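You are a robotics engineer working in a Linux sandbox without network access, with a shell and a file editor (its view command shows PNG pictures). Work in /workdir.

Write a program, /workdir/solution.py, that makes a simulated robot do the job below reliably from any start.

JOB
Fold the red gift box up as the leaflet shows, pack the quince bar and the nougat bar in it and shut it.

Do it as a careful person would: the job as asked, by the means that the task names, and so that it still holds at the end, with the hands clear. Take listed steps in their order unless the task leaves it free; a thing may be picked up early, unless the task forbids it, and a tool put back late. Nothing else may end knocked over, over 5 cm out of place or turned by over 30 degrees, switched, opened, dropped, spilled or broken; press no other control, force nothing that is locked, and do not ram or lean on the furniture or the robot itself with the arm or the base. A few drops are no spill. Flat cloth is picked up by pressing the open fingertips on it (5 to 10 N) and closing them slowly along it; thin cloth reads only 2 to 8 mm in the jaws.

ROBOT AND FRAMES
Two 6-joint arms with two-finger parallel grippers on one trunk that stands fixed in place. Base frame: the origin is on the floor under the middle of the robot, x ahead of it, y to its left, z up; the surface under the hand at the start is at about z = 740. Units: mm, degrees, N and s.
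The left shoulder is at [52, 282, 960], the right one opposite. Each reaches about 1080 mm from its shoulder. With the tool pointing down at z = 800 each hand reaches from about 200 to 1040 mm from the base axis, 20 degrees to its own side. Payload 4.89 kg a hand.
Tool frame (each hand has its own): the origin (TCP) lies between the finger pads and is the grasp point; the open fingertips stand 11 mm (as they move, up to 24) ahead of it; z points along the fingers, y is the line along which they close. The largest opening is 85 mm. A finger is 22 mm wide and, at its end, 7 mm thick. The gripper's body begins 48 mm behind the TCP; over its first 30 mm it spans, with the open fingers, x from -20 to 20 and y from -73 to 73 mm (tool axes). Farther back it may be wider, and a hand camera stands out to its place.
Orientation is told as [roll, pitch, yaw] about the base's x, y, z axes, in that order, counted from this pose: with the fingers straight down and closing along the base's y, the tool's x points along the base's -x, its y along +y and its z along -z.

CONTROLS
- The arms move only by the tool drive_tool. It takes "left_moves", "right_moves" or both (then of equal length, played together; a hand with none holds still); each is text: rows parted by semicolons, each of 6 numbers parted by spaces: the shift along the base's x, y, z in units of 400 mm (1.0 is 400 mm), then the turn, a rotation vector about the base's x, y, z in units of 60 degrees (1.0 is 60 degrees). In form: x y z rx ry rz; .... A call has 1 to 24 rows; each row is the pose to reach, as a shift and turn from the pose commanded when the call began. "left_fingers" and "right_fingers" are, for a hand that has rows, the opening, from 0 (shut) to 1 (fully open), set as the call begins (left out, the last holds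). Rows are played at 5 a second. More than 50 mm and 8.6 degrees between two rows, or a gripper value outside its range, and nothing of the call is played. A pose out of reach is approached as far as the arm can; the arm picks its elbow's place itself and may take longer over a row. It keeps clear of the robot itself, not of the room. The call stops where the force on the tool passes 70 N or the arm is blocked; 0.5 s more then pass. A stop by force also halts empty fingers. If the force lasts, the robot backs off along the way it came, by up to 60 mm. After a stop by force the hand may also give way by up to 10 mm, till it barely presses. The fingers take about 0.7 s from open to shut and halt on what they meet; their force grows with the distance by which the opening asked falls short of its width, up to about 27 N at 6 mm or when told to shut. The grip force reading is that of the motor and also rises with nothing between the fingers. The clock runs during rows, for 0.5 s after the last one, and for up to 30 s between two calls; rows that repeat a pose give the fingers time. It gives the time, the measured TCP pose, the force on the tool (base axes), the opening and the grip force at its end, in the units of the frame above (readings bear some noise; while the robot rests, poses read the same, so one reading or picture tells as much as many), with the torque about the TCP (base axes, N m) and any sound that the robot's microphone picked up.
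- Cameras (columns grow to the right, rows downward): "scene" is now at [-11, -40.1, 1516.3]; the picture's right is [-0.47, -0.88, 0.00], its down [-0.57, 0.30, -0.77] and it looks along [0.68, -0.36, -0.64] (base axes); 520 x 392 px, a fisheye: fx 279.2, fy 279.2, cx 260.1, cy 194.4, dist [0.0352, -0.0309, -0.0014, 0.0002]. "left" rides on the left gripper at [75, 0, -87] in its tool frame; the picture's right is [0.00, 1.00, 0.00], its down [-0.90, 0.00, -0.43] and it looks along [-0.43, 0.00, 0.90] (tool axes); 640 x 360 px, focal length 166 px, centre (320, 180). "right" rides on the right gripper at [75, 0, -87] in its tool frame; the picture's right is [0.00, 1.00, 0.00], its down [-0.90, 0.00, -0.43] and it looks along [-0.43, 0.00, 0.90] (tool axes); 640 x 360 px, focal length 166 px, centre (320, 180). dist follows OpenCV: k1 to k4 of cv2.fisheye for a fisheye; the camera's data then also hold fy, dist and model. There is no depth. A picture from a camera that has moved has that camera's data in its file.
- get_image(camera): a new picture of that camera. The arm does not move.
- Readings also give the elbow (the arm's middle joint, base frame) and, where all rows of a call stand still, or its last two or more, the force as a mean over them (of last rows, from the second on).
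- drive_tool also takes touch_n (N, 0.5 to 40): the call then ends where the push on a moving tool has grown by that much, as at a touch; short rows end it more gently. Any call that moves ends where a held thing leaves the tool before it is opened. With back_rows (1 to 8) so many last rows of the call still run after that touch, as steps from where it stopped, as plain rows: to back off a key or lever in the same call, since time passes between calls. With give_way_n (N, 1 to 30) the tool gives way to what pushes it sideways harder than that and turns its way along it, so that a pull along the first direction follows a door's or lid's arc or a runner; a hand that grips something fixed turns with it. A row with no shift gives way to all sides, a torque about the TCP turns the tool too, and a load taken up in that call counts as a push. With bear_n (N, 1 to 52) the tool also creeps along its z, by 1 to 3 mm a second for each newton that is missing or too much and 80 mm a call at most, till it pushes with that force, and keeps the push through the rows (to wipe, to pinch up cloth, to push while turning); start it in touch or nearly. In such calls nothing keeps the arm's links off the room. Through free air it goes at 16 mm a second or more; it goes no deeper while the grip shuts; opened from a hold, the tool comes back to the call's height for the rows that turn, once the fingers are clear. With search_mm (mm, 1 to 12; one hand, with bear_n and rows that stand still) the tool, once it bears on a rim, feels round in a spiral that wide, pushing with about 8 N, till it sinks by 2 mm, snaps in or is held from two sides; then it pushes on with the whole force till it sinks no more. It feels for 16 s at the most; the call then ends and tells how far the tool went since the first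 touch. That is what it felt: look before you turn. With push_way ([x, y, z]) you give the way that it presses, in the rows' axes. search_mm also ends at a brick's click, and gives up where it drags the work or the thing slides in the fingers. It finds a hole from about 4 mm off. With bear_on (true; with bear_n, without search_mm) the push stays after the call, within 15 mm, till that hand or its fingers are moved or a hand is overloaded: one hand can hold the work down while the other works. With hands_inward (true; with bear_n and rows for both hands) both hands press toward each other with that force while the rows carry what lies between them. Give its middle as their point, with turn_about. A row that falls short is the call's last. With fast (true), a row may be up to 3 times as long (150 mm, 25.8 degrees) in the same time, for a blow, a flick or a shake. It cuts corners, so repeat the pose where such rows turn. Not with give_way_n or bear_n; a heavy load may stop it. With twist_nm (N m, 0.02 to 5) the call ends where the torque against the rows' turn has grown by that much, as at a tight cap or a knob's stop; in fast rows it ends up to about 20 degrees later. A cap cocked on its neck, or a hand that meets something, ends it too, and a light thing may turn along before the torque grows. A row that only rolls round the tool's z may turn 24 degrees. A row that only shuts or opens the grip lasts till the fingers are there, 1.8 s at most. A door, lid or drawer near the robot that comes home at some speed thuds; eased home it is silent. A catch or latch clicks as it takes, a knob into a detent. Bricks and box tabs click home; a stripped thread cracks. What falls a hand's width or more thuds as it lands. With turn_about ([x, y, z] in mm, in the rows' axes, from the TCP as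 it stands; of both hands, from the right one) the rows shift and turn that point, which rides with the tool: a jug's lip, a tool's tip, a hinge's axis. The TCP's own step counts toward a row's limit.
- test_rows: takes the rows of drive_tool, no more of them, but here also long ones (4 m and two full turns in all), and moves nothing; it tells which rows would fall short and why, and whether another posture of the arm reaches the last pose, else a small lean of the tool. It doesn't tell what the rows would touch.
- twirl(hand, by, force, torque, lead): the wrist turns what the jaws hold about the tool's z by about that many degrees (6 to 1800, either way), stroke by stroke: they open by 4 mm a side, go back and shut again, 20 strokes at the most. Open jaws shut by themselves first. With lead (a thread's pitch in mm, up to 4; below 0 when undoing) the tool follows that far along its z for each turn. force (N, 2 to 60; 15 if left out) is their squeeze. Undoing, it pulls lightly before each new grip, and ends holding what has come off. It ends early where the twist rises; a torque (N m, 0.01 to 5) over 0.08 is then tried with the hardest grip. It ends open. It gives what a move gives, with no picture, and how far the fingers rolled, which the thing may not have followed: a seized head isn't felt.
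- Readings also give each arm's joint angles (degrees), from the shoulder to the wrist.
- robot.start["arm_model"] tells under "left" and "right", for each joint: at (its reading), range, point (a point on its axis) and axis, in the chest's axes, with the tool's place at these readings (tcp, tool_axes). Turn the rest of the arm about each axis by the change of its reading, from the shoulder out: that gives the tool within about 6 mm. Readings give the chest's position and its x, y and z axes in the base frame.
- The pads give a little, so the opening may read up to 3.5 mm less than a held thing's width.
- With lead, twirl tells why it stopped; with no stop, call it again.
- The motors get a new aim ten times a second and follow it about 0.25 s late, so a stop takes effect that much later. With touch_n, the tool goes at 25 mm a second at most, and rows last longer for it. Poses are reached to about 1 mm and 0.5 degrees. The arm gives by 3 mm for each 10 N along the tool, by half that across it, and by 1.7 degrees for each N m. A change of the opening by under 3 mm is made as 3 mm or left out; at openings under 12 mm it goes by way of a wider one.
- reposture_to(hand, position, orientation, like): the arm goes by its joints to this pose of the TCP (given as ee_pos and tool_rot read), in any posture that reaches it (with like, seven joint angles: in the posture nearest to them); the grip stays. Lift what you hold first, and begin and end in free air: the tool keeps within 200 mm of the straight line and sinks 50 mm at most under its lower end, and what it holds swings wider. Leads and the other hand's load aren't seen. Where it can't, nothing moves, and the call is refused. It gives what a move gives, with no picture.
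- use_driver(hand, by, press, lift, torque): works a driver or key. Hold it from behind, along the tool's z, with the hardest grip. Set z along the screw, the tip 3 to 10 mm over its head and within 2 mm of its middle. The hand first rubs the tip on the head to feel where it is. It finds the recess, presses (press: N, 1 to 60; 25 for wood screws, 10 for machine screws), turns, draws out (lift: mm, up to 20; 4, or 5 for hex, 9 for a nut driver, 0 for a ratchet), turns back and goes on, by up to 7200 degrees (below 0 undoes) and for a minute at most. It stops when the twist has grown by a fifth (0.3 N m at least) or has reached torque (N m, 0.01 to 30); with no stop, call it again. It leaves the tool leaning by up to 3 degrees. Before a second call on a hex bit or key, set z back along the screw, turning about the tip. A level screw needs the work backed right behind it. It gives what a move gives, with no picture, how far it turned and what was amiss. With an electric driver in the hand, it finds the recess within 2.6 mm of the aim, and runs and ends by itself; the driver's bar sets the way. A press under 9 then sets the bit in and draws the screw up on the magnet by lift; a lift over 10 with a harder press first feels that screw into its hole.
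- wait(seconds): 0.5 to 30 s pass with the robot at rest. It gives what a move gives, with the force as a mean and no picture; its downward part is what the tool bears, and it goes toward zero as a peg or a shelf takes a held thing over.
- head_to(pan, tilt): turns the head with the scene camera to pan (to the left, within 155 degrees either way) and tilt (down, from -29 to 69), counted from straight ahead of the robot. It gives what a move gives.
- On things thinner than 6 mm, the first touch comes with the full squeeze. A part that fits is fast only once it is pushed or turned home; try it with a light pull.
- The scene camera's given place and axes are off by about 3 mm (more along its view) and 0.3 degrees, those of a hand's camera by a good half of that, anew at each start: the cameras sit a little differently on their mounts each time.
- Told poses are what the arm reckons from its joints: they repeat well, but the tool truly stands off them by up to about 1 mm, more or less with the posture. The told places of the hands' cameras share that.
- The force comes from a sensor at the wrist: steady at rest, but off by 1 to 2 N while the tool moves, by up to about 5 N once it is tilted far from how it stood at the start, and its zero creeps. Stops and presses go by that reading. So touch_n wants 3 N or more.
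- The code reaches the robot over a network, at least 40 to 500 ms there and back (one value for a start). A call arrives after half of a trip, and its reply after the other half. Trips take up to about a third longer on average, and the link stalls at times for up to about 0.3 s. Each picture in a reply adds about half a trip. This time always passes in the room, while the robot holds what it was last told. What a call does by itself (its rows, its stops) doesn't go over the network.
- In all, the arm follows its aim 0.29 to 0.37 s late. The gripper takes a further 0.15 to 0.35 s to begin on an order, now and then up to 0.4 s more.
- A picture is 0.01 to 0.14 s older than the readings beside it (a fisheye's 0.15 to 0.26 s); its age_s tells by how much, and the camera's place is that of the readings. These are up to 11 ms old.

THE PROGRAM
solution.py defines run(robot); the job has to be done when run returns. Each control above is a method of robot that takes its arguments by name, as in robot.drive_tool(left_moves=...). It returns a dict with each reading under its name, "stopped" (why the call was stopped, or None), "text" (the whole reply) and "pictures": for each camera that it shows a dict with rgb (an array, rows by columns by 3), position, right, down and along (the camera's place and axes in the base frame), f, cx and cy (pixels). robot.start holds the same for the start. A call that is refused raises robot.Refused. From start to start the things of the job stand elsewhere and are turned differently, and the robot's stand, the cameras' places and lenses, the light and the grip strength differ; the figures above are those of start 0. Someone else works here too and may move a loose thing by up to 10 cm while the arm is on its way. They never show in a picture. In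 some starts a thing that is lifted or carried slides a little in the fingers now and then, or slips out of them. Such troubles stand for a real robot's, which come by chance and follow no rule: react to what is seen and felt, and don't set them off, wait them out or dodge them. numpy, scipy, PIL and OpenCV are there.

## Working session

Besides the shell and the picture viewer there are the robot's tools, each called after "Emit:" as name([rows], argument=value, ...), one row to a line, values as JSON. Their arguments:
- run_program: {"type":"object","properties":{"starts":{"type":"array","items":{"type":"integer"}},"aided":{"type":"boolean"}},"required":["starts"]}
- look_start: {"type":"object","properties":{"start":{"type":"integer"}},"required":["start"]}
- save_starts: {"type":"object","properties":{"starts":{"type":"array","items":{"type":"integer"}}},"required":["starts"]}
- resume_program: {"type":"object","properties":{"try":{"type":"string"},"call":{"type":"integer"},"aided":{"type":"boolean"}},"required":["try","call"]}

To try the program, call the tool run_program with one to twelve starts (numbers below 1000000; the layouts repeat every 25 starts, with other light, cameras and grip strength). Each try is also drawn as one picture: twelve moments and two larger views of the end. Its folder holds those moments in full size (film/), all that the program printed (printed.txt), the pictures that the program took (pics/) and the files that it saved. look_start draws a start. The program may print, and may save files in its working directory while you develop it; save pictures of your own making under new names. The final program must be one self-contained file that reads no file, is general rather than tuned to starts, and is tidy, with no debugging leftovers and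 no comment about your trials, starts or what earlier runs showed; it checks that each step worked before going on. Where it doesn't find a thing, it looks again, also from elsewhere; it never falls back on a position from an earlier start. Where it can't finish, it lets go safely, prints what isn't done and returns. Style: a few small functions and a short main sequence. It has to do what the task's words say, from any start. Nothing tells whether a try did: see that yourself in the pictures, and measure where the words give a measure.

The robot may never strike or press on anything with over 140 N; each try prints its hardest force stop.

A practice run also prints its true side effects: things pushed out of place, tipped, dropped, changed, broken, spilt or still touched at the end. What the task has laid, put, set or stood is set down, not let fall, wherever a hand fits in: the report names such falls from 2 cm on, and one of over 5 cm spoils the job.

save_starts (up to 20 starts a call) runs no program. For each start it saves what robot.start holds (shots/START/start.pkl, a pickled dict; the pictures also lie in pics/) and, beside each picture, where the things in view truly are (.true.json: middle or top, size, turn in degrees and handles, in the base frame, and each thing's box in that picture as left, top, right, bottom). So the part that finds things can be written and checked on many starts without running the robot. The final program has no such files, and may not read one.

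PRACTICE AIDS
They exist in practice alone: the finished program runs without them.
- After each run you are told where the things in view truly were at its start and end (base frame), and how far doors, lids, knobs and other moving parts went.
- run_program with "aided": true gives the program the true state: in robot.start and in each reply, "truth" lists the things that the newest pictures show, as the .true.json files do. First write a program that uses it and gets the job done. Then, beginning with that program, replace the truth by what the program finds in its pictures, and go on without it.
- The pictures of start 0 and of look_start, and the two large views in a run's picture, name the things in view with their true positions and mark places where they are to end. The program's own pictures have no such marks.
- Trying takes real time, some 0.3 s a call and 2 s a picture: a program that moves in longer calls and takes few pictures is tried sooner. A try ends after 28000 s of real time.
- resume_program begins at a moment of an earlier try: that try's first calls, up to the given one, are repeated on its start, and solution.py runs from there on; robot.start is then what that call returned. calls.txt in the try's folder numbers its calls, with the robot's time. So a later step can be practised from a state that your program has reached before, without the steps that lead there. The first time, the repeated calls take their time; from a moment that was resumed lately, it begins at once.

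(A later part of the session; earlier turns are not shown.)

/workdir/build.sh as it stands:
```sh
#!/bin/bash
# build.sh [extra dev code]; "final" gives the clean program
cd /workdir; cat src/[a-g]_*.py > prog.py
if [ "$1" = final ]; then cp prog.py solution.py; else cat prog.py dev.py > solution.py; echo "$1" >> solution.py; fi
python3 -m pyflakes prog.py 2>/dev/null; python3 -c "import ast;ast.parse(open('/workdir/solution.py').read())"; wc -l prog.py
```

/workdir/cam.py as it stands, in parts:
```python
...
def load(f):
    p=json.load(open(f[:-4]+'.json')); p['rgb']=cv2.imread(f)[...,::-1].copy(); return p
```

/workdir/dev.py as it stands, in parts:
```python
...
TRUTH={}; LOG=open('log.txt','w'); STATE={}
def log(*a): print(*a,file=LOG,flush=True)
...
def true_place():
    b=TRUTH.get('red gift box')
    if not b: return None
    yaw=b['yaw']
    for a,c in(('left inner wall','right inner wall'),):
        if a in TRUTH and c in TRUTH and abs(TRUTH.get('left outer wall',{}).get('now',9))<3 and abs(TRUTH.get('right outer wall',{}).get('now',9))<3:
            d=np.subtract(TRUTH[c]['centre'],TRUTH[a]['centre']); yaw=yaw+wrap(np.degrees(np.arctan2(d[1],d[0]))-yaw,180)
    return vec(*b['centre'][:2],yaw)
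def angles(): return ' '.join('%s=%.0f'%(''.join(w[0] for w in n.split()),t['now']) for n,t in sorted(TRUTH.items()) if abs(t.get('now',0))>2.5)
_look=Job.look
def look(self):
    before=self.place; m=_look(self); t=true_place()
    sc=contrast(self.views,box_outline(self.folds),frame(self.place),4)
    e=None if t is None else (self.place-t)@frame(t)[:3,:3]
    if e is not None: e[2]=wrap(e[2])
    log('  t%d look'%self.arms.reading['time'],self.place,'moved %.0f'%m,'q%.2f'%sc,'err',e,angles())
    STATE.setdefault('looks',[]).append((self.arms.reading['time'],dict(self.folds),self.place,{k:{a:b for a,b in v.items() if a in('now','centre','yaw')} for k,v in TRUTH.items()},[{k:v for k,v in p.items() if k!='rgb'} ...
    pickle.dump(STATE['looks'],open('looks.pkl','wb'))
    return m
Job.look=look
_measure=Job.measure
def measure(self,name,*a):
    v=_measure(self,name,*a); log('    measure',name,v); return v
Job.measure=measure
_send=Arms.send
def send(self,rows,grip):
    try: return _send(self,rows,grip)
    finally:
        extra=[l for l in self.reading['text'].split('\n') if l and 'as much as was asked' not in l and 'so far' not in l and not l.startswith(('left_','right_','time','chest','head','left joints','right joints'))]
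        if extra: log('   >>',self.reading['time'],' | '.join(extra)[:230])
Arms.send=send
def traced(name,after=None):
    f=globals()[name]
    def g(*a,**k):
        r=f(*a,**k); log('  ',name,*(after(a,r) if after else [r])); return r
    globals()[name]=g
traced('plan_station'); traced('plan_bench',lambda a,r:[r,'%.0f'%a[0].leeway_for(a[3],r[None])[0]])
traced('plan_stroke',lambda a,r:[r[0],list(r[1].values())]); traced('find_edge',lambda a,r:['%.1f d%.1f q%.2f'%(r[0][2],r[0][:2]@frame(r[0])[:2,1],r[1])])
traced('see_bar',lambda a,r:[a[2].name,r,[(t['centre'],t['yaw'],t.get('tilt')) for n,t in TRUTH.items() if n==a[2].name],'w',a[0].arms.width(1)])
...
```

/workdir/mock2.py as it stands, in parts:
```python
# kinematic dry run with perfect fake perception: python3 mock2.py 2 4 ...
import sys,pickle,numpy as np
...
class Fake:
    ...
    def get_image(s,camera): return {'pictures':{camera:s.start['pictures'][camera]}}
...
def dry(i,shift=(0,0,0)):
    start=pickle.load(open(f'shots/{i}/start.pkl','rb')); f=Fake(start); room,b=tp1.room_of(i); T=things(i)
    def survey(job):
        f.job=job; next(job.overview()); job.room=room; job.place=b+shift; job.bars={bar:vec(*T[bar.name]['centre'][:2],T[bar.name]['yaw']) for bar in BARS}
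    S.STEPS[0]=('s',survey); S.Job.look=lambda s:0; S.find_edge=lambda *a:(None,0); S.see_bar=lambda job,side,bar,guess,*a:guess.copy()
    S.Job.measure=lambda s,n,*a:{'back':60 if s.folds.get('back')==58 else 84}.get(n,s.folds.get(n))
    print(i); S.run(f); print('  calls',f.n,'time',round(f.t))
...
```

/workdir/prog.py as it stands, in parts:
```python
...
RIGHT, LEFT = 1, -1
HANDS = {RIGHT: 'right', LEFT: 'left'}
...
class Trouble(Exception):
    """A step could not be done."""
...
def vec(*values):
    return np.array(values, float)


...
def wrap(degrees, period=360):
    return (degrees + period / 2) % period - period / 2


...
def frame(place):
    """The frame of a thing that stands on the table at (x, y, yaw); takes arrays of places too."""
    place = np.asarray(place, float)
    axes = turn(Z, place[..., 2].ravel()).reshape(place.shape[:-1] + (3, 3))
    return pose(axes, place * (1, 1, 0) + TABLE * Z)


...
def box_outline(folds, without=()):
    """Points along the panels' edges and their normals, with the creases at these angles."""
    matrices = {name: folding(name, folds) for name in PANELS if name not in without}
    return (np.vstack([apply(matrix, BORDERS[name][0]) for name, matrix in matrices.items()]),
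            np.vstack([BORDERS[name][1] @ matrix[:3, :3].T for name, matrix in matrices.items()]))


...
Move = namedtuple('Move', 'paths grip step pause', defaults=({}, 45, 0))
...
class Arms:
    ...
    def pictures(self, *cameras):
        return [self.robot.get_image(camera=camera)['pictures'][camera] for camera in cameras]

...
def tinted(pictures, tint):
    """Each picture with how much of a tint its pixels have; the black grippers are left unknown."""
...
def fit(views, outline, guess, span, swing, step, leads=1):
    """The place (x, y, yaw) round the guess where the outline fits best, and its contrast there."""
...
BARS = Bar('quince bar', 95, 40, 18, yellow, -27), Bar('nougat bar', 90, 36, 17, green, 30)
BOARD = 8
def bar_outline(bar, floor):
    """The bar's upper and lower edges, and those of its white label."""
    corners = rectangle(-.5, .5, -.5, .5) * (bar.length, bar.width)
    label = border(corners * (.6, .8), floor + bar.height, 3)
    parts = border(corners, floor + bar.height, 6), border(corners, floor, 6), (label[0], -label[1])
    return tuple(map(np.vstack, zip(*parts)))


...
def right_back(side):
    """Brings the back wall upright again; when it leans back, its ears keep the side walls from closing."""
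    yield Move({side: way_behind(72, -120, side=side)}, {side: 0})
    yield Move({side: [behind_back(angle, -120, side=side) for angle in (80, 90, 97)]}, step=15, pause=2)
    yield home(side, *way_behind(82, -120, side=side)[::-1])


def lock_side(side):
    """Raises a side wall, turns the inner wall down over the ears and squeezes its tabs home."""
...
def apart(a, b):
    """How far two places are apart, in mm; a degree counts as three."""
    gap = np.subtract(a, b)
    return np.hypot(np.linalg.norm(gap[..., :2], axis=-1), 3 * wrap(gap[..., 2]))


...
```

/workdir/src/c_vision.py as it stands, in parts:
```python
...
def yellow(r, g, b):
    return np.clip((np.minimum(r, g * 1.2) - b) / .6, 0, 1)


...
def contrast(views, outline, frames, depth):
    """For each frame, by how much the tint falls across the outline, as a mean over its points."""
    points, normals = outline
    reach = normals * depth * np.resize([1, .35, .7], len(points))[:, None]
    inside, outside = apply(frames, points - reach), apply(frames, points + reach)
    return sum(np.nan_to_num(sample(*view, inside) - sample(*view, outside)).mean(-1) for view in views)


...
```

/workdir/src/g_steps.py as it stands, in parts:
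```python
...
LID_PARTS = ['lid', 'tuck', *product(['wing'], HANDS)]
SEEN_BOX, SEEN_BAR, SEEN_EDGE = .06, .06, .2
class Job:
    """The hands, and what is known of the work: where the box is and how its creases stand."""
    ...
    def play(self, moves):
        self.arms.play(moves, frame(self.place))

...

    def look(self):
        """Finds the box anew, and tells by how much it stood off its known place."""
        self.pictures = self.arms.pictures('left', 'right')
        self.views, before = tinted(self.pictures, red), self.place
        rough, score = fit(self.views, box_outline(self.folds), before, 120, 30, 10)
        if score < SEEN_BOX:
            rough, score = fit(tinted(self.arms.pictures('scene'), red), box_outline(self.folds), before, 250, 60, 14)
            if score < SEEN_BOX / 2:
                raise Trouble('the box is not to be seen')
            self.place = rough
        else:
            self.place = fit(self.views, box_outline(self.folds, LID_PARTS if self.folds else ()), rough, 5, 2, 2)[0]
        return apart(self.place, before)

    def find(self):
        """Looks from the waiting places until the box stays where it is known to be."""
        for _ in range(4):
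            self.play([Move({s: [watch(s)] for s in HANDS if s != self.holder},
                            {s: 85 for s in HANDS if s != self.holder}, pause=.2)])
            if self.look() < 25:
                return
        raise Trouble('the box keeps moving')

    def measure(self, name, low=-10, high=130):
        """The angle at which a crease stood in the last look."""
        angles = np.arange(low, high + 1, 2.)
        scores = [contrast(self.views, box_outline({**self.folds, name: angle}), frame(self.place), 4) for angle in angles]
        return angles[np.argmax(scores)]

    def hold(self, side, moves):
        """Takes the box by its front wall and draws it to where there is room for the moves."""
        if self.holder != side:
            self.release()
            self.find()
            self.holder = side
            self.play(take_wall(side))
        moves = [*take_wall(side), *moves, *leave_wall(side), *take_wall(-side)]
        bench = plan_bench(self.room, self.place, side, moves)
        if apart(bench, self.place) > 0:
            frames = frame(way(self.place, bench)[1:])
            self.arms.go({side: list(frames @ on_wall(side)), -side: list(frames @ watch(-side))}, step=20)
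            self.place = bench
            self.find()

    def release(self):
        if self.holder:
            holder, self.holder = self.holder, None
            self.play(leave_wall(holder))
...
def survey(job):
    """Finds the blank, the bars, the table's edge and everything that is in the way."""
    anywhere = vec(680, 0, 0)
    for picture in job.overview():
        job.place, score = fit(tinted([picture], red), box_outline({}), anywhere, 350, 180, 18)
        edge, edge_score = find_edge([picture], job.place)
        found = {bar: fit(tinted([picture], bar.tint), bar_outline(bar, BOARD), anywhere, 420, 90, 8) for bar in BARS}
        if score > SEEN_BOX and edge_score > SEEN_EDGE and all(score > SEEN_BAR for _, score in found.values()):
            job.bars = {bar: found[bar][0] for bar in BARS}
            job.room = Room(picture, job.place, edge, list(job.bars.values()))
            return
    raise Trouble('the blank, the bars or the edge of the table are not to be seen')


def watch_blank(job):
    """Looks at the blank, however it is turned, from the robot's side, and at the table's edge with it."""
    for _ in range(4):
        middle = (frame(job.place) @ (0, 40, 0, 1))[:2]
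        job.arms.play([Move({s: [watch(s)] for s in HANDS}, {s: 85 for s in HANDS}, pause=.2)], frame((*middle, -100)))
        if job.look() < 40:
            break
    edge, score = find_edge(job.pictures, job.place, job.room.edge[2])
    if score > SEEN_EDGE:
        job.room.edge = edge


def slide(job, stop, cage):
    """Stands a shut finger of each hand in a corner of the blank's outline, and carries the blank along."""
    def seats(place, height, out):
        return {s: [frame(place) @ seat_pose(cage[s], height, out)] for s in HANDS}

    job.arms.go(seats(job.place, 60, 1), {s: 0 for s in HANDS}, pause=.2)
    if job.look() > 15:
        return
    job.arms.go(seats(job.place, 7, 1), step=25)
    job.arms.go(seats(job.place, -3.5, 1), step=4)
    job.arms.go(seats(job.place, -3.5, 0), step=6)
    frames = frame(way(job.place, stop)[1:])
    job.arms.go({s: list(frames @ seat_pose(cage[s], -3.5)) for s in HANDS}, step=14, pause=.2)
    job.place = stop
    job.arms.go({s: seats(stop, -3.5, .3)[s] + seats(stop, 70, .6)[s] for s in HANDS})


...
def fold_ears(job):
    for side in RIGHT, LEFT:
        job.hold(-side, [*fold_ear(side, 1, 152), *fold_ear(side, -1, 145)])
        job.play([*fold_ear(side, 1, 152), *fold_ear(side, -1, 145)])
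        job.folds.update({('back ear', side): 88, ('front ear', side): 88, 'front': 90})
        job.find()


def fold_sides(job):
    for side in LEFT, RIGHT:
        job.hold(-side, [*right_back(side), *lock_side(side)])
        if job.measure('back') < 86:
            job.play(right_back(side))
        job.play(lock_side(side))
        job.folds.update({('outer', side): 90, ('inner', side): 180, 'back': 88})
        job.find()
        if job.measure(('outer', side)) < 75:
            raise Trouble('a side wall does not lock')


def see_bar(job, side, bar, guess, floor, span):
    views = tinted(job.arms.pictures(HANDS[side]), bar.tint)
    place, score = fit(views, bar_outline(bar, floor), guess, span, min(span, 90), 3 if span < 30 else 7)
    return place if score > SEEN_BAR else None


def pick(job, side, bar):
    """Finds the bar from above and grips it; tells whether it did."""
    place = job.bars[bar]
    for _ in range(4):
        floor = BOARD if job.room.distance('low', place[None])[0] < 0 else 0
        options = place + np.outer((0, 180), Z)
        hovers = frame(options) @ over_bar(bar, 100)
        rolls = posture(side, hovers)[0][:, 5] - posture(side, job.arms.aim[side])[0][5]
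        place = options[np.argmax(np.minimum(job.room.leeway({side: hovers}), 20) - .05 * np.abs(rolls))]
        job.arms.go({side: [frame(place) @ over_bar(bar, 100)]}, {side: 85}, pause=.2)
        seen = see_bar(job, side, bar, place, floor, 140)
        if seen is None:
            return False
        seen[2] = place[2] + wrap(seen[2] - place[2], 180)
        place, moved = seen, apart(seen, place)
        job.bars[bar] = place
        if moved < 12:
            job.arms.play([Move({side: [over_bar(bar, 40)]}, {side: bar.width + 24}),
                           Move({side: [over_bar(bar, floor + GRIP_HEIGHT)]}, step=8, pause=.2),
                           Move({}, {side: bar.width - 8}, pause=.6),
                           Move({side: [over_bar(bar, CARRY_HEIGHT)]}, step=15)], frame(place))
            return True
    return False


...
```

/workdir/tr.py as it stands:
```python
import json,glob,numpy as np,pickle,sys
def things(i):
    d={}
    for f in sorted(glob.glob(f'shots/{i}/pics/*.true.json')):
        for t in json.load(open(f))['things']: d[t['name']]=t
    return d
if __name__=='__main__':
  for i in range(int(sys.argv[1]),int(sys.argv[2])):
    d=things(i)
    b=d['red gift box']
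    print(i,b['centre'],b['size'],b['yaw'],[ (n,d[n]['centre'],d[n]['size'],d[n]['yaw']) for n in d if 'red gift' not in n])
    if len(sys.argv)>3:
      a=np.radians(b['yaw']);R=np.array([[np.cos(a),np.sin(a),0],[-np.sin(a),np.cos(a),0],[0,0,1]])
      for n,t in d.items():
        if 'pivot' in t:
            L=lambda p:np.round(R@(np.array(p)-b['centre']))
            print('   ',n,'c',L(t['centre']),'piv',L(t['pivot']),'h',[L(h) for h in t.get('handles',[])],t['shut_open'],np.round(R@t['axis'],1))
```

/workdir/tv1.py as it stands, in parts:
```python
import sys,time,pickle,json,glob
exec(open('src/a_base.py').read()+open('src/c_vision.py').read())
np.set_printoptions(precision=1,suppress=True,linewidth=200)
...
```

```bash
cd /workdir && cat > q4.py <<'E'
from prog import *
import prog,json,time,cam
np.set_printoptions(precision=1,suppress=True,linewidth=200)
Q,N=BARS
def y2(r,g,b): return np.clip((np.minimum(r,g*1.2)-b-.25)/.4,0,1)
cases=[('219',Q,(694,-275,41),8),('221',Q,(694,-275,41),8),('224',Q,(694,-275,41),8),('226',Q,(694,-275,41),8),('230',Q,(694,-275,41),8),('249',N,(642,-209,34),8),('219',N,(642,-209,34),8),('249',Q,(694,-275,41),8),
 ('237',Q,(819,137,-16),76),('242',Q,(818,140,-16),2),('256',N,(802,83,-16),79),('261',N,(796,85,-17),2)]
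for f,bar,t,fl in cases:
    p=cam.load(f'runs/028_start7/pics/{f}_right.png'); out=[]
    for tint in ([yellow,y2] if bar is Q else [green]):
        v=tinted([p],tint); t0=time.time()
        a,q=fit(v,bar_outline(bar,fl),vec(*t)+(3,-2,20*(fl==8)),*((140,90,7) if fl==8 else (24,24,3)),leads=8)
        e=(a-t)@frame(t)[:3,:3]; e[2]=wrap(e[2],180); out.append((e,round(q,2),round(time.time()-t0,1)))
    print(f,bar.name,*out)
E
python3 q4.py
```

```text
219 quince bar (array([-0.6,  0.3, -0.3]), np.float32(0.22), 0.8) (array([-1.5, -0.3, -1.9]), np.float32(0.26), 0.8)
221 quince bar (array([-0.3, -4.1, -1.9]), np.float32(0.28), 0.8) (array([-0.5, -4.3, -1.9]), np.float32(0.38), 0.8)
224 quince bar (array([-0.3,  0.7,  0.6]), np.float32(0.22), 0.7) (array([-1. ,  0.2, -1.3]), np.float32(0.26), 0.9)
226 quince bar (array([1.4, 1.3, 0.6]), np.float32(0.21), 0.7) (array([-0.6,  3. ,  1.7]), np.float32(0.22), 0.8)
230 quince bar (array([-0.2,  0.3,  0.4]), np.float32(0.22), 0.7) (array([-0.9, -0.1, -0.8]), np.float32(0.26), 0.7)
249 nougat bar (array([-0.3,  0.6,  0.3]), np.float32(0.56), 0.7)
219 nougat bar (array([-1.6,  1.1,  0.1]), np.float32(0.41), 0.9)
249 quince bar (array([-27.9,  77.6,  84.9]), np.float32(0.12), 0.8) (array([-28.6,  77.9,  85.4]), np.float32(0.13), 0.7)
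237 quince bar (array([ 2.2,  1. , -0.3]), np.float32(0.23), 0.4) (array([ 2.2,  1. , -0.3]), np.float32(0.3), 0.5)
242 quince bar (array([1.6, 1.5, 0.9]), np.float32(0.28), 0.4) (array([1.3, 1.4, 0.3]), np.float32(0.38), 0.4)
256 nougat bar (array([0.5, 3.3, 2.5]), np.float32(0.28), 0.3)
261 nougat bar (array([0.5, 1.9, 0.6]), np.float32(0.2), 0.4)
```

```bash
cd /workdir && python3 - <<'E'
p='src/c_vision.py'; s=open(p).read()
s=s.replace("np.clip((np.minimum(r, g * 1.2) - b) / .6, 0, 1)","np.clip((np.minimum(r, g * 1.2) - b - .15) / .45, 0, 1)")
open(p,'w').write(s)
p='src/g_steps.py'; s=open(p).read()
a=s.index('    def look(self):'); b=s.index('    def measure')
s=s[:a]+'''    def look(self):
        self.pictures = self.arms.pictures('left', 'right')
        self.views = tinted(self.pictures, red)

    def locate(self):
        """Finds the box anew, and tells by how much it stood off its known place."""
        self.look()
        before = self.place
        rough, score = fit(self.views, box_outline(self.folds), before, 120, 30, 10, 3)
        if score < SEEN_BOX:
            rough, score = fit(tinted(self.arms.pictures('scene'), red), box_outline(self.folds), before, 250, 60, 14, 3)
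            if score < SEEN_BOX / 2:
                raise Trouble('the box is not to be seen')
            self.place = rough
        else:
            self.place = fit(self.views, box_outline(self.folds, LID_PARTS if self.folds else ()), rough, 5, 2, 2)[0]
        return apart(self.place, before)

    def watch(self):
        free = [s for s in HANDS if s != self.holder]
        self.play([Move({s: [watch(s)] for s in free}, {s: 85 for s in free}, pause=.2)])

    def find(self):
        """Looks from the waiting places until the box stays where it is known to be."""
        for _ in range(4):
            self.watch()
            if self.locate() < 25:
                return
        raise Trouble('the box keeps moving')

    def inspect(self, *names):
        """Measures creases of the box in the hand."""
        self.watch()
        self.look()
        for name in names:
            self.folds[name] = self.measure(name)

'''+s[b:]
s=s.replace('''            self.place = bench
            self.find()
''','''            self.place = bench
            self.watch()
            if self.locate() > 20:
                raise Trouble('the box did not follow the hand')
            self.place = bench
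''')
s=s.replace("if job.look() < 40:","if job.locate() < 40:").replace("if job.look() > 15:","if job.locate() > 15:")
s=s.replace("anywhere, 350, 180, 18)","anywhere, 350, 180, 18, 3)").replace("anywhere, 420, 90, 8)","anywhere, 420, 90, 8, 8)")
s=s.replace('''        job.folds.update({('back ear', side): 88, ('front ear', side): 88, 'front': 90})
        job.find()
''','''        job.folds.update({('back ear', side): 88, ('front ear', side): 88, 'front': 90})
        job.inspect('back', ('back ear', side), ('front ear', side))
        job.folds.update({('back ear', side): 88, ('front ear', side): 88})
''')
a=s.index('def fold_sides'); b=s.index('def pick')
s=s[:a]+'''def fold_sides(job):
    for side in LEFT, RIGHT:
        job.hold(-side, [*right_back(side), *lock_side(side)])
        job.inspect('back')
        for _ in range(3):
            if job.folds['back'] < 87:
                job.play(right_back(side))
                job.inspect('back')
        job.play(lock_side(side))
        job.folds.update({('outer', side): 90, ('inner', side): 180})
        job.inspect('back', ('outer', side))
        if job.folds['outer', side] < 75:
            raise Trouble('a side wall does not lock')
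        job.folds['outer', side] = 90


def see_bar(job, side, bar, guess, floor, span):
    views = tinted(job.arms.pictures(HANDS[side]), bar.tint)
    place, score = fit(views, bar_outline(bar, floor), guess, span, min(span, 90), 3 if span < 30 else 7, 8)
    return place if score > SEEN_BAR else None


'''+s[b:]
open(p,'w').write(s)
p='dev.py'; s=open(p).read()
a=s.index('_look=Job.look'); b=s.index('_measure=')
s=s[:a]+'''_look=Job.look
def look(self):
    _look(self)
    if TRUTH and self.folds: TRUTH.update({t['name'].replace('red gift box ',''):t for t in self.arms.robot.get_image(camera='scene').get('truth',[])})
    STATE.setdefault('looks',[]).append((self.arms.reading['time'],dict(self.folds),self.place,{k:{a:b for a,b in v.items() if a in('now','centre','yaw')} for k,v in TRUTH.items()},[{k:v for k,v in p.items() if k!='rgb'} for p in self.pictures],self.holder))
    pickle.dump(STATE['looks'],open('looks.pkl','wb'))
Job.look=look
def report(self,what):
    t=true_place(); sc=contrast(self.views,box_outline(self.folds),frame(self.place),4)
    e=None if t is None else (self.place-t)@frame(t)[:3,:3]
    if e is not None: e[2]=wrap(e[2])
    a=angles(); same=a==STATE.get('a'); STATE['a']=a
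    log('  t%d'%self.arms.reading['time'],what,'q%.2f'%sc,'err',e,'' if same else a)
_locate=Job.locate
def locate(self):
    m=_locate(self); report(self,'at %s moved %.0f'%(self.place.round(),m)); return m
Job.locate=locate
_inspect=Job.inspect
def inspect(self,*n):
    _inspect(self,*n); report(self,'inspect')
Job.inspect=inspect
'''+s[b:]
s=s.replace("traced('find_edge',lambda a,r:['%.1f d%.1f q%.2f'%(r[0][2],r[0][:2]@frame(r[0])[:2,1],r[1])])","")
s=s.replace("[r[0],list(r[1].values())]","[r[0].round(),*[v[0] for v in r[1].values()]]")
open(p,'w').write(s)
p='mock2.py'; s=open(p).read()
s=s.replace("S.Job.look=lambda s:0;","S.Job.look=lambda s:0; S.Job.locate=lambda s:0;").replace("{'back':60 if s.folds.get('back')==58 else 84}","{'back':50 if s.folds.get('back')==50 else 86}")
open(p,'w').write(s)
E
./build.sh; python3 mock2.py 0 5 7 13 2>&1 | grep -v "rgap0" | cut -c1-170; ls tv*.py; head -20 tv3.py
```

```text
1099 prog.py
0
The box is folded, packed and shut.
  calls 211 time 515
5
   call 20 fold_walls 8 / 8 (1, 'rreach0')
   call 25 fold_walls 5 / 13 (2, 'rgap2')
   call 32 fold_walls>crease 18 / 19 (-2, 'rgap2')
The box is folded, packed and shut.
  calls 211 time 514
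7
The box is folded, packed and shut.
  calls 216 time 528
13
The box is folded, packed and shut.
  calls 213 time 522
tv1.py
tv2.py
tv3.py
tv4.py
tv5.py
tv6.py
from tv1 import *
import cam
ims=[]
for i in(0,7,16,24):
    P=pickle.load(open(f'shots/{i}/start.pkl','rb'))['pictures']; row=[]
    for c in('scene','right'):
        pic=P[c]; sl=(slice(170,392),slice(120,440)) if c=='scene' else (slice(0,222),slice(280,600))
        f=lambda t:np.nan_to_num(tinted([pic],t)[0][1],nan=.3)[sl]*255
        row+=[pic['rgb'][sl][...,::-1],np.dstack([f(green),f(yellow),f(red)]).astype(np.uint8)]
    ims.append(np.hstack(row))
cv2.imwrite('v/a.png',np.vstack(ims))
```

```bash
cd /workdir && cat > q5.py <<'E'
from prog import *
import pickle
from tr import things
np.set_printoptions(precision=0,suppress=True,linewidth=200)
out=[]
for i in range(25):
    p=pickle.load(open(f'shots/{i}/start.pkl','rb'))['pictures']['scene']; T=things(i); row=[]
    for bar in BARS:
        a,q=fit(tinted([p],bar.tint),bar_outline(bar,BOARD),vec(680,0,0),420,90,8,8); t=T[bar.name]
        row.append('%.0f/%.0f q%.2f'%(np.linalg.norm(a[:2]-t['centre'][:2]),wrap(a[2]-t['yaw'],180),q))
    out.append('%d: %s'%(i,' '.join(row)))
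print(' | '.join(out))
E
time python3 q5.py
```

```text
0: 14/1 q0.20 16/-2 q0.19 | 1: 5/-0 q0.21 5/1 q0.20 | 2: 3/1 q0.19 5/0 q0.20 | 3: 5/0 q0.22 5/-1 q0.24 | 4: 9/3 q0.15 7/-1 q0.21 | 5: 13/1 q0.12 15/0 q0.11 | 6: 4/0 q0.15 2/-2 q0.19 | 7: 6/5 q0.13 3/2 q0.14 | 8: 2/1 q0.15 3/1 q0.17 | 9: 3/-0 q0.20 5/3 q0.24 | 10: 7/1 q0.14 7/1 q0.16 | 11: 10/2 q0.19 9/-0 q0.19 | 12: 2/1 q0.18 2/1 q0.17 | 13: 4/-3 q0.21 6/0 q0.22 | 14: 5/-1 q0.15 10/2 q0.17 | 15: 4/-1 q0.20 3/0 q0.23 | 16: 6/-0 q0.20 6/2 q0.18 | 17: 6/-1 q0.19 7/1 q0.21 | 18: 7/2 q0.18 4/-0 q0.15 | 19: 6/-1 q0.17 6/1 q0.20 | 20: 6/-1 q0.19 7/2 q0.25 | 21: 5/-1 q0.15 4/0 q0.15 | 22: 4/-0 q0.14 5/1 q0.21 | 23: 7/1 q0.15 4/-4 q0.13 | 24: 1/0 q0.15 3/2 q0.16
real	2m3.035s
user	1m57.746s
sys	0m4.212s
```

Emit:
run_program(starts=[2,0,13,5], aided=true)

```text
start 2: the program ran to its end; ended at 618 s after 293 calls; force stops 0; side effects: none; picture: runs/029_start2/film.png
truly, at the start (base frame, mm): red gift box middle [707.0, 56.0, 741.0], turned -102.0 degrees; quince bar middle [464.0, -151.0, 757.0], turned 179.0 degrees; red gift box inside top [711.0, 55.0, 742.0], turned -102.0 degrees; nougat bar middle [458.0, -235.0, 756.0], turned 172.0 degrees; red gift box left front ear middle [649.0, 184.0, 741.0], turned to -0.0 degrees (shut 90.0, open 0.0); red gift box left wall top middle [740.0, 206.0, 741.0], turned to 0.0 degrees (shut 90.0, open 0.0); red gift box left inner wall middle [747.0, 237.0, 741.0], turned to 0.0 degrees (shut 90.0, open 0.0); red gift box left outer wall middle [734.0, 174.0, 741.0], turned to -0.0 degrees (shut 90.0, open 0.0); red gift box front wall middle [624.0, 74.0, 741.0], turned to 0.0 degrees (shut 90.0, open 0.0); sweets board middle [461.0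, -193.0, 744.0], turned 176.0 degrees; red gift box left back ear middle [814.0, 148.0, 741.0], turned to 0.0 degrees (shut 90.0, open 0.0); red gift box right front ear middle [601.0, -36.0, 741.0], turned to -0.0 degrees (shut 90.0, open 0.0); red gift box right inner wall middle [668.0, -125.0, 741.0], turned to 0.0 degrees (shut 90.0, open 0.0); red gift box back wall middle [792.0, 37.0, 741.0], turned to -0.0 degrees (shut 90.0, open 0.0); red gift box right wall top middle [674.0, -94.0, 741.0], turned to 0.0 degrees (shut 90.0, open 0.0); red gift box right outer wall middle [681.0, -62.0, 741.0], turned to -0.0 degrees (shut 90.0, open 0.0)
truly, at the end (base frame, mm): red gift box left wall top middle [684.0, 199.0, 801.0], turned to 83.2 degrees (shut 90.0, open 0.0); red gift box right wall top middle [644.0, 26.0, 801.0], turned to 86.0 degrees (shut 90.0, open 0.0); red gift box left lid wing middle [681.0, 193.0, 776.0], turned to 90.7 degrees (shut 90.0, open 0.0); red gift box left inner wall middle [683.0, 196.0, 772.0], turned to 96.1 degrees (shut 90.0, open 0.0); red gift box left outer wall middle [684.0, 201.0, 771.0], turned to 89.6 degrees (shut 90.0, open 0.0); red gift box right lid wing middle [645.0, 33.0, 776.0], turned to 92.6 degrees (shut 90.0, open 0.0); red gift box right outer wall middle [643.0, 24.0, 771.0], turned to 89.6 degrees (shut 90.0, open 0.0); red gift box right inner wall middle [645.0, 29.0, 772.0], turned to 93.3 degrees (shut 90.0, open 0.0); red gift box lid middle [664.0, 112.0, 799.0], turned to 90.8 degrees (shut 90.0, open 0.0); red gift box front wall middle [608.0, 125.0, 771.0], turned to 87.8 degrees (shut 90.0, open 0.0); sweets board middle [461.0, -196.0, 744.0], turned 176.0 degrees
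truly, parts that move: red gift box left front ear turns from 90 (shut) to 0 (open) degrees: -0 at the start, -11.9 to 163 on the way, 89.5 at the end; red gift box left wall top turns from 90 (shut) to 0 (open) degrees: 0 at the start, 0 to 103.1 on the way, 83.2 at the end; red gift box left inner wall turns from 90 (shut) to 0 (open) degrees: 0 at the start, 0 to 104.3 on the way, 96.1 at the end; red gift box left outer wall turns from 90 (shut) to 0 (open) degrees: -0 at the start, -0 to 90.4 on the way, 89.6 at the end; red gift box front wall turns from 90 (shut) to 0 (open) degrees: 0 at the start, -6 to 146.6 on the way, 87.8 at the end; red gift box left back ear turns from 90 (shut) to 0 (open) degrees: 0 at the start, -8.7 to 162.1 on the way, 89.5 at the end; red gift box right front ear turns from 90 (shut) to 0 (open) degrees: -0 at the start, -11.9 to 165.4 on the way, 89.5 at the end; red gift box right inner wall turns from 90 (shut) to 0 (open) degrees: 0 at the start, 0 to 107.3 on the way, 93.3 at the end
The box is folded, packed and shut.

start 0: the program ran to its end; ended at 466 s after 217 calls; force stops 0; side effects: none; picture: runs/029_start0/film.png
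truly, at the start (base frame, mm): red gift box middle [759.0, 97.0, 741.0], turned -157.0 degrees; quince bar middle [460.0, -170.0, 757.0], turned -148.0 degrees; red gift box inside top [761.0, 94.0, 742.0], turned -157.0 degrees; nougat bar middle [501.0, -243.0, 756.0], turned -155.0 degrees; red gift box right front ear middle [622.0, 130.0, 741.0], turned to -0.0 degrees (shut 90.0, open 0.0); red gift box front wall middle [725.0, 176.0, 741.0], turned to 0.0 degrees (shut 90.0, open 0.0); sweets board middle [480.0, -206.0, 744.0], turned -151.0 degrees; red gift box right outer wall middle [648.0, 50.0, 741.0], turned to -0.0 degrees (shut 90.0, open 0.0); red gift box right wall top middle [619.0, 37.0, 741.0], turned to 0.0 degrees (shut 90.0, open 0.0); red gift box right inner wall middle [589.0, 24.0, 741.0], turned to 0.0 degrees (shut 90.0, open 0.0); red gift box left front ear middle [830.0, 220.0, 741.0], turned to -0.0 degrees (shut 90.0, open 0.0); red gift box right lid wing middle [731.0, -102.0, 741.0], turned to 0.0 degrees (shut 90.0, open 0.0); red gift box left outer wall middle [870.0, 145.0, 741.0], turned to -0.0 degrees (shut 90.0, open 0.0); red gift box right back ear middle [689.0, -25.0, 741.0], turned to 0.0 degrees (shut 90.0, open 0.0); red gift box back wall middle [793.0, 18.0, 741.0], turned to -0.0 degrees (shut 90.0, open 0.0); red gift box left wall top middle [900.0, 158.0, 741.0], turned to 0.0 degrees (shut 90.0, open 0.0)
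truly, at the end (base frame, mm): red gift box middle [686.0, 103.0, 741.0], turned -97.0 degrees; quince bar middle [460.0, -170.0, 757.0], turned -148.0 degrees; red gift box inside top [690.0, 102.0, 742.0], turned -97.0 degrees; nougat bar middle [501.0, -243.0, 756.0], turned -155.0 degrees; red gift box left lid wing middle [753.0, 200.0, 857.0], turned to 0.0 degrees (shut 90.0, open 0.0); red gift box tuck flap middle [739.0, 96.0, 938.0], turned to -0.0 degrees (shut 90.0, open 0.0); red gift box left wall top middle [697.0, 191.0, 801.0], turned to 84.3 degrees (shut 90.0, open 0.0); red gift box lid middle [740.0, 96.0, 856.0], turned to -0.2 degrees (shut 90.0, open 0.0); red gift box left inner wall middle [697.0, 188.0, 772.0], turned to 94.9 degrees (shut 90.0, open 0.0); red gift box left outer wall middle [697.0, 193.0, 771.0], turned to 89.6 degrees (shut 90.0, open 0.0); red gift box front wall middle [630.0, 110.0, 771.0], turned to 89.6 degrees (shut 90.0, open 0.0); red gift box back wall middle [741.0, 96.0, 771.0], turned to 90.9 degrees (shut 90.0, open 0.0); red gift box right lid wing middle [726.0, -8.0, 857.0], turned to 0.1 degrees (shut 90.0, open 0.0); red gift box right front ear middle [643.0, 19.0, 770.0], turned to 89.8 degrees (shut 90.0, open 0.0); red gift box right back ear middle [705.0, 10.0, 769.0], turned to 87.1 degrees (shut 90.0, open 0.0); red gift box right outer wall middle [670.0, -17.0, 741.0], turned to 0.0 degrees (shut 90.0, open 0.0)
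truly, parts that move: red gift box right front ear turns from 90 (shut) to 0 (open) degrees: -0 at the start, -6.9 to 165.8 on the way, 89.8 at the end; red gift box front wall turns from 90 (shut) to 0 (open) degrees: 0 at the start, -6.1 to 144.1 on the way, 89.6 at the end; red gift box right outer wall turns from 90 (shut) to 0 (open) degrees: -0 at the start, -0 to 11.2 on the way, 0 at the end; red gift box right wall top turns from 90 (shut) to 0 (open) degrees: 0 at the start, 0 to 0.9 on the way, 0.7 at the end; red gift box right inner wall turns from 90 (shut) to 0 (open) degrees: 0 at the start, 0 to 0.3 on the way, 0.2 at the end; red gift box left front ear turns from 90 (shut) to 0 (open) degrees: -0 at the start, -6.9 to 163.8 on the way, 89.5 at the end; red gift box right lid wing turns from 90 (shut) to 0 (open) degrees: 0 at the start, 0 to 0.1 on the way, 0.1 at the end; red gift box left outer wall turns from 90 (shut) to 0 (open) degrees: -0 at the start, -0 to 90.4 on the way, 89.6 at the end
Stopped: a side wall does not lock. Not done: fold and lock the side walls, pack the bars, fold the lid's wings and tuck flap, shut the lid

start 13: the program ran to its end; ended at 659 s after 315 calls; force stops 0; side effects: none; picture: runs/029_start13/film.png
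truly, at the start (base frame, mm): red gift box middle [764.0, 14.0, 741.0], turned -177.0 degrees; quince bar middle [430.0, -203.0, 757.0], turned -65.0 degrees; red gift box inside top [764.0, 10.0, 742.0], turned -177.0 degrees; nougat bar middle [508.0, -171.0, 756.0], turned -72.0 degrees; red gift box right front ear middle [646.0, 93.0, 741.0], turned to -0.0 degrees (shut 90.0, open 0.0); red gift box front wall middle [759.0, 99.0, 741.0], turned to 0.0 degrees (shut 90.0, open 0.0); red gift box right outer wall middle [643.0, 8.0, 741.0], turned to -0.0 degrees (shut 90.0, open 0.0); red gift box left front ear middle [872.0, 104.0, 741.0], turned to -0.0 degrees (shut 90.0, open 0.0); red gift box right wall top middle [611.0, 6.0, 741.0], turned to 0.0 degrees (shut 90.0, open 0.0); red gift box right inner wall middle [579.0, 5.0, 741.0], turned to 0.0 degrees (shut 90.0, open 0.0); red gift box left outer wall middle [884.0, 20.0, 741.0], turned to -0.0 degrees (shut 90.0, open 0.0); red gift box right back ear middle [655.0, -76.0, 741.0], turned to 0.0 degrees (shut 90.0, open 0.0); red gift box right lid wing middle [667.0, -164.0, 741.0], turned to 0.0 degrees (shut 90.0, open 0.0); red gift box back wall middle [768.0, -72.0, 741.0], turned to -0.0 degrees (shut 90.0, open 0.0); sweets board middle [469.0, -187.0, 744.0], turned -68.0 degrees; red gift box left wall top middle [917.0, 22.0, 741.0], turned to 0.0 degrees (shut 90.0, open 0.0)
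truly, at the end (base frame, mm): red gift box left wall top middle [699.0, 203.0, 801.0], turned to 88.2 degrees (shut 90.0, open 0.0); red gift box right wall top middle [675.0, 27.0, 801.0], turned to 88.4 degrees (shut 90.0, open 0.0); red gift box left lid wing middle [698.0, 198.0, 776.0], turned to 88.3 degrees (shut 90.0, open 0.0); red gift box right lid wing middle [676.0, 34.0, 776.0], turned to 91.4 degrees (shut 90.0, open 0.0); red gift box left outer wall middle [700.0, 206.0, 771.0], turned to 89.6 degrees (shut 90.0, open 0.0); red gift box left inner wall middle [699.0, 201.0, 772.0], turned to 91.8 degrees (shut 90.0, open 0.0); red gift box right outer wall middle [675.0, 25.0, 771.0], turned to 89.6 degrees (shut 90.0, open 0.0); red gift box right inner wall middle [675.0, 30.0, 772.0], turned to 91.6 degrees (shut 90.0, open 0.0); red gift box lid middle [688.0, 115.0, 799.0], turned to 91.4 degrees (shut 90.0, open 0.0); red gift box front wall middle [632.0, 123.0, 771.0], turned to 89.7 degrees (shut 90.0, open 0.0); sweets board middle [479.0, -184.0, 744.0], turned -68.0 degrees
truly, parts that move: red gift box right front ear turns from 90 (shut) to 0 (open) degrees: -0 at the start, -11.2 to 164.7 on the way, 89.5 at the end; red gift box front wall turns from 90 (shut) to 0 (open) degrees: 0 at the start, -5.5 to 146.3 on the way, 89.7 at the end; red gift box right outer wall turns from 90 (shut) to 0 (open) degrees: -0 at the start, -0 to 90.4 on the way, 89.6 at the end; red gift box left front ear turns from 90 (shut) to 0 (open) degrees: -0 at the start, -11.2 to 165.2 on the way, 89.5 at the end; red gift box right wall top turns from 90 (shut) to 0 (open) degrees: 0 at the start, 0 to 103.5 on the way, 88.4 at the end; red gift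 box right inner wall turns from 90 (shut) to 0 (open) degrees: 0 at the start, 0 to 102.4 on the way, 91.6 at the end; red gift box left outer wall turns from 90 (shut) to 0 (open) degrees: -0 at the start, -0 to 90.4 on the way, 89.6 at the end; red gift box right back ear turns from 90 (shut) to 0 (open) degrees: 0 at the start, -32.9 to 163.1 on the way, 89.5 at the end
The box is folded, packed and shut.

start 5: the program ran to its end; ended at 287 s after 115 calls; force stops 0; side effects: none; picture: runs/029_start5/film.png
truly, at the start (base frame, mm): red gift box middle [775.0, 216.0, 741.0], turned -46.0 degrees; quince bar middle [749.0, -221.0, 757.0], turned -17.0 degrees; red gift box inside top [778.0, 219.0, 742.0], turned -46.0 degrees; nougat bar middle [778.0, -142.0, 756.0], turned -24.0 degrees; red gift box left wall top middle [669.0, 326.0, 741.0], turned to 0.0 degrees (shut 90.0, open 0.0); red gift box left back ear middle [757.0, 356.0, 741.0], turned to 0.0 degrees (shut 90.0, open 0.0); red gift box left inner wall middle [647.0, 349.0, 741.0], turned to 0.0 degrees (shut 90.0, open 0.0); red gift box left outer wall middle [691.0, 303.0, 741.0], turned to -0.0 degrees (shut 90.0, open 0.0); red gift box left lid wing middle [826.0, 412.0, 741.0], turned to 0.0 degrees (shut 90.0, open 0.0); red gift box left front ear middle [636.0, 239.0, 741.0], turned to -0.0 degrees (shut 90.0, open 0.0); red gift box back wall middle [837.0, 276.0, 741.0], turned to -0.0 degrees (shut 90.0, open 0.0); red gift box lid middle [898.0, 335.0, 741.0], turned to 0.0 degrees (shut 90.0, open 0.0); red gift box front wall middle [714.0, 157.0, 741.0], turned to 0.0 degrees (shut 90.0, open 0.0); sweets board middle [763.0, -181.0, 744.0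], turned -20.0 degrees; red gift box tuck flap middle [957.0, 392.0, 741.0], turned to -0.0 degrees (shut 90.0, open 0.0); red gift box right back ear middle [915.0, 194.0, 741.0], turned to 0.0 degrees (shut 90.0, open 0.0)
truly, at the end (base frame, mm): red gift box middle [655.0, 148.0, 741.0], turned -91.0 degrees; quince bar middle [749.0, -221.0, 757.0], turned -17.0 degrees; red gift box inside top [659.0, 148.0, 742.0], turned -91.0 degrees; nougat bar middle [778.0, -142.0, 756.0], turned -24.0 degrees; red gift box right lid wing middle [729.0, 42.0, 856.0], turned to 0.0 degrees (shut 90.0, open 0.0); red gift box left lid wing middle [733.0, 252.0, 856.0], turned to 0.0 degrees (shut 90.0, open 0.0); red gift box tuck flap middle [744.0, 147.0, 935.0], turned to -0.0 degrees (shut 90.0, open 0.0); red gift box right front ear middle [569.0, 37.0, 740.0], turned to 0.0 degrees (shut 90.0, open 0.0); red gift box left front ear middle [573.0, 263.0, 740.0], turned to 0.0 degrees (shut 90.0, open 0.0); red gift box lid middle [731.0, 147.0, 854.0], turned to -0.2 degrees (shut 90.0, open 0.0); red gift box right wall top middle [652.0, -5.0, 741.0], turned to 0.6 degrees (shut 90.0, open 0.0); red gift box right outer wall middle [653.0, 27.0, 741.0], turned to 0.4 degrees (shut 90.0, open 0.0); red gift box left wall top middle [658.0, 301.0, 741.0], turned to 0.0 degrees (shut 90.0, open 0.0); red gift box left outer wall middle [658.0, 269.0, 741.0], turned to 0.0 degrees (shut 90.0, open 0.0); red gift box right inner wall middle [652.0, -37.0, 742.0], turned to 0.0 degrees (shut 90.0, open 0.0); red gift box left inner wall middle [659.0, 333.0, 741.0], turned to 0.0 degrees (shut 90.0, open 0.0)
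truly, parts that move: red gift box left wall top turns from 90 (shut) to 0 (open) degrees: 0 at the start, 0 to 0 on the way, 0 at the end; red gift box left back ear turns from 90 (shut) to 0 (open) degrees: 0 at the start, -19.1 to 0 on the way, -19.1 at the end; red gift box left inner wall turns from 90 (shut) to 0 (open) degrees: 0 at the start, 0 to 0 on the way, 0 at the end; red gift box left outer wall turns from 90 (shut) to 0 (open) degrees: -0 at the start, -0 to 0.1 on the way, 0 at the end; red gift box left lid wing turns from 90 (shut) to 0 (open) degrees: 0 at the start, 0 to 0.1 on the way, 0 at the end; red gift box left front ear turns from 90 (shut) to 0 (open) degrees: -0 at the start, -0 to -0 on the way, 0 at the end; red gift box back wall turns from 90 (shut) to 0 (open) degrees: -0 at the start, -1.5 to 152.1 on the way, 80.5 at the end; red gift box lid turns from 90 (shut) to 0 (open) degrees: 0 at the start, -10.5 to 0 on the way, -0.2 at the end
Stopped: the back does not stay up. Not done: fold up the back and front walls, fold the ears in, fold and lock the side walls, pack the bars, fold the lid's wings and tuck flap, shut the lid
```

```bash
cd /workdir; cat > lg.sh <<'E'
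#!/bin/bash
# lg.sh RUN START [from-pattern]
f=$(ls -d runs/$1_start$2)/log.txt
awk -v p="${3:-.}" '$0~p{on=1} on' $f | grep -v "plan_stroke" | sed -E 's/; the commanded pose is now the measured one//; s/ +/ /g; s/\[ /[/g; s/\. / /g' | awk '/^ measure/{printf "%s;",$0; next}{print}' | cut -c1-${W:-200}
E
chmod +x lg.sh; ./lg.sh 029 0 'measure back'; echo; ./lg.sh 029 5 station
```

```text
 measure back 52.0; t178 at [683 182 -136.] moved 0 q0.31 err [1.1 -1.5 0 ] 
 measure back 86.0; t219 at [684 182 -137.] moved 2 q0.38 err [1.4 -3.2 -0.7] fw=86
 measure front 84.0;fold the ears in
 t222 at [685 182 -137.] moved 1 q0.46 err [1.1 -2.1 -0.7] 
 plan_bench [734.7 156.7 -136.7] 49
 t234 at [734 156 -137.] moved 1 q0.26 err [1.8 0.9 0.1] bw=86 fw=90 lbe=-11
 measure back 78.0; measure ('back ear', 1) 118.0; measure ('front ear', 1) 12.0; t258 inspect q0.24 err [0.4 -0 0.3] bw=78 fw=90 lbe=-11 rbe=87 rfe=90
 t265 at [735 156 -137.] moved 1 q0.42 err [0.6 0.6 0.3] fw=86 rbe=87 rfe=90
 plan_bench [735 131.2 -106.7] 25
 t279 at [736 129 -106.] moved 4 q0.20 err [2.9 1.9 1.1] bw=77 fw=90 rbe=87 rfe=90
 measure back 76.0; measure ('back ear', -1) 126.0; measure ('front ear', -1) -6.0; t303 inspect q0.20 err [1.8 0.5 0.3] bw=77 fw=90 lbe=89 lfe=89 rbe=87 rfe=90
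fold and lock the side walls
 plan_bench [710 106.2 -86.7] 27
 t310 at [710 109 -86.] moved 3 q0.18 err [-0.6 1.5 0.8] 
 measure back 76.0; t315 inspect q0.17 err [1.9 0.9 0.3] 
 measure back 86.0; t332 inspect q0.17 err [1.8 -0.1 0.3] bw=88 fw=90 lbe=89 lfe=89 rbe=87 rfe=90
 measure back 86.0; t350 inspect q0.17 err [1.8 -0.1 0.3] 
 measure back 86.0; t365 inspect q0.16 err [1.8 -0.1 0.3] 
 measure back 86.0; measure ('outer', -1) 130.0; t391 inspect q0.17 err [1.8 -0.1 0.3] bw=86 fw=90 lfe=90 liw=95 low=90 lwt=84 rbe=87 rfe=90
 t398 at [710 108 -87.] moved 2 q0.41 err [-0.4 0.4 -0.1] fw=90 lbe=90 liw=95 low=90 lwt=84 rbe=87 rfe=90
 plan_bench [685.4 108.4 -97.1] 30
 t412 at [687 111 -97.] moved 3 q0.24 err [-2.9 0.4 -0.1] bw=86 fw=90 liw=95 low=90 lwt=84 rbe=87 rfe=90
 measure back 86.0; t416 inspect q0.22 err [-0.3 -0.6 -0.1] 
 measure back 90.0; t434 inspect q0.21 err [-0.3 -0.6 -0.1] bw=91 fw=90 liw=95 low=90 lwt=84 rbe=87 rfe=90
 measure back 88.0; measure ('outer', 1) 0.0; t459 inspect q0.18 err [-5.3 -1.2 -0.1] 

 plan_station [659.5 142.8 -89.9]
 t28 at [775 215 -46.] moved 2 q0.24 err [0.2 -0.6 0.4] 
 t44 at [691 192 -80.] moved 17 q0.30 err [1.6 -1.2 0.1] 
 t50 at [690 192 -79.] moved 1 q0.22 err [1.3 -1.8 0.4] 
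 t63 at [699 182 -86.] moved 10 q0.30 err [0.7 -1.1 0.1] 
 t69 at [697 183 -87.] moved 2 q0.22 err [0.1 -2.7 -0.1] 
 t83 at [665 152 -91.] moved 11 q0.30 err [2.1 -0.7 0.1] 
 t89 at [663 153 -91.] moved 2 q0.24 err [0.8 -2.5 0.1] 
 t102 at [662 149 -91.] moved 7 q0.29 err [0.3 -0.8 -0 ] 
 >> 138.7 stopped in row 2 (left hand): the held thing left the tool
 t148 at [655 146 -91.] moved 8 q0.19 err [3.1 -0.8 0 ] 
 measure back 58.0; t193 at [656 146 -91.] moved 1 q0.20 err [3.4 -0.2 -0.1] 
 measure back 82.0; t236 at [655 146 -91.] moved 1 q0.20 err [2.1 -0.7 -0.3] 
 measure back 82.0; t280 at [655 145 -91.] moved 1 q0.19 err [3.2 -0.4 -0.1] 
 measure back 82.0;
```

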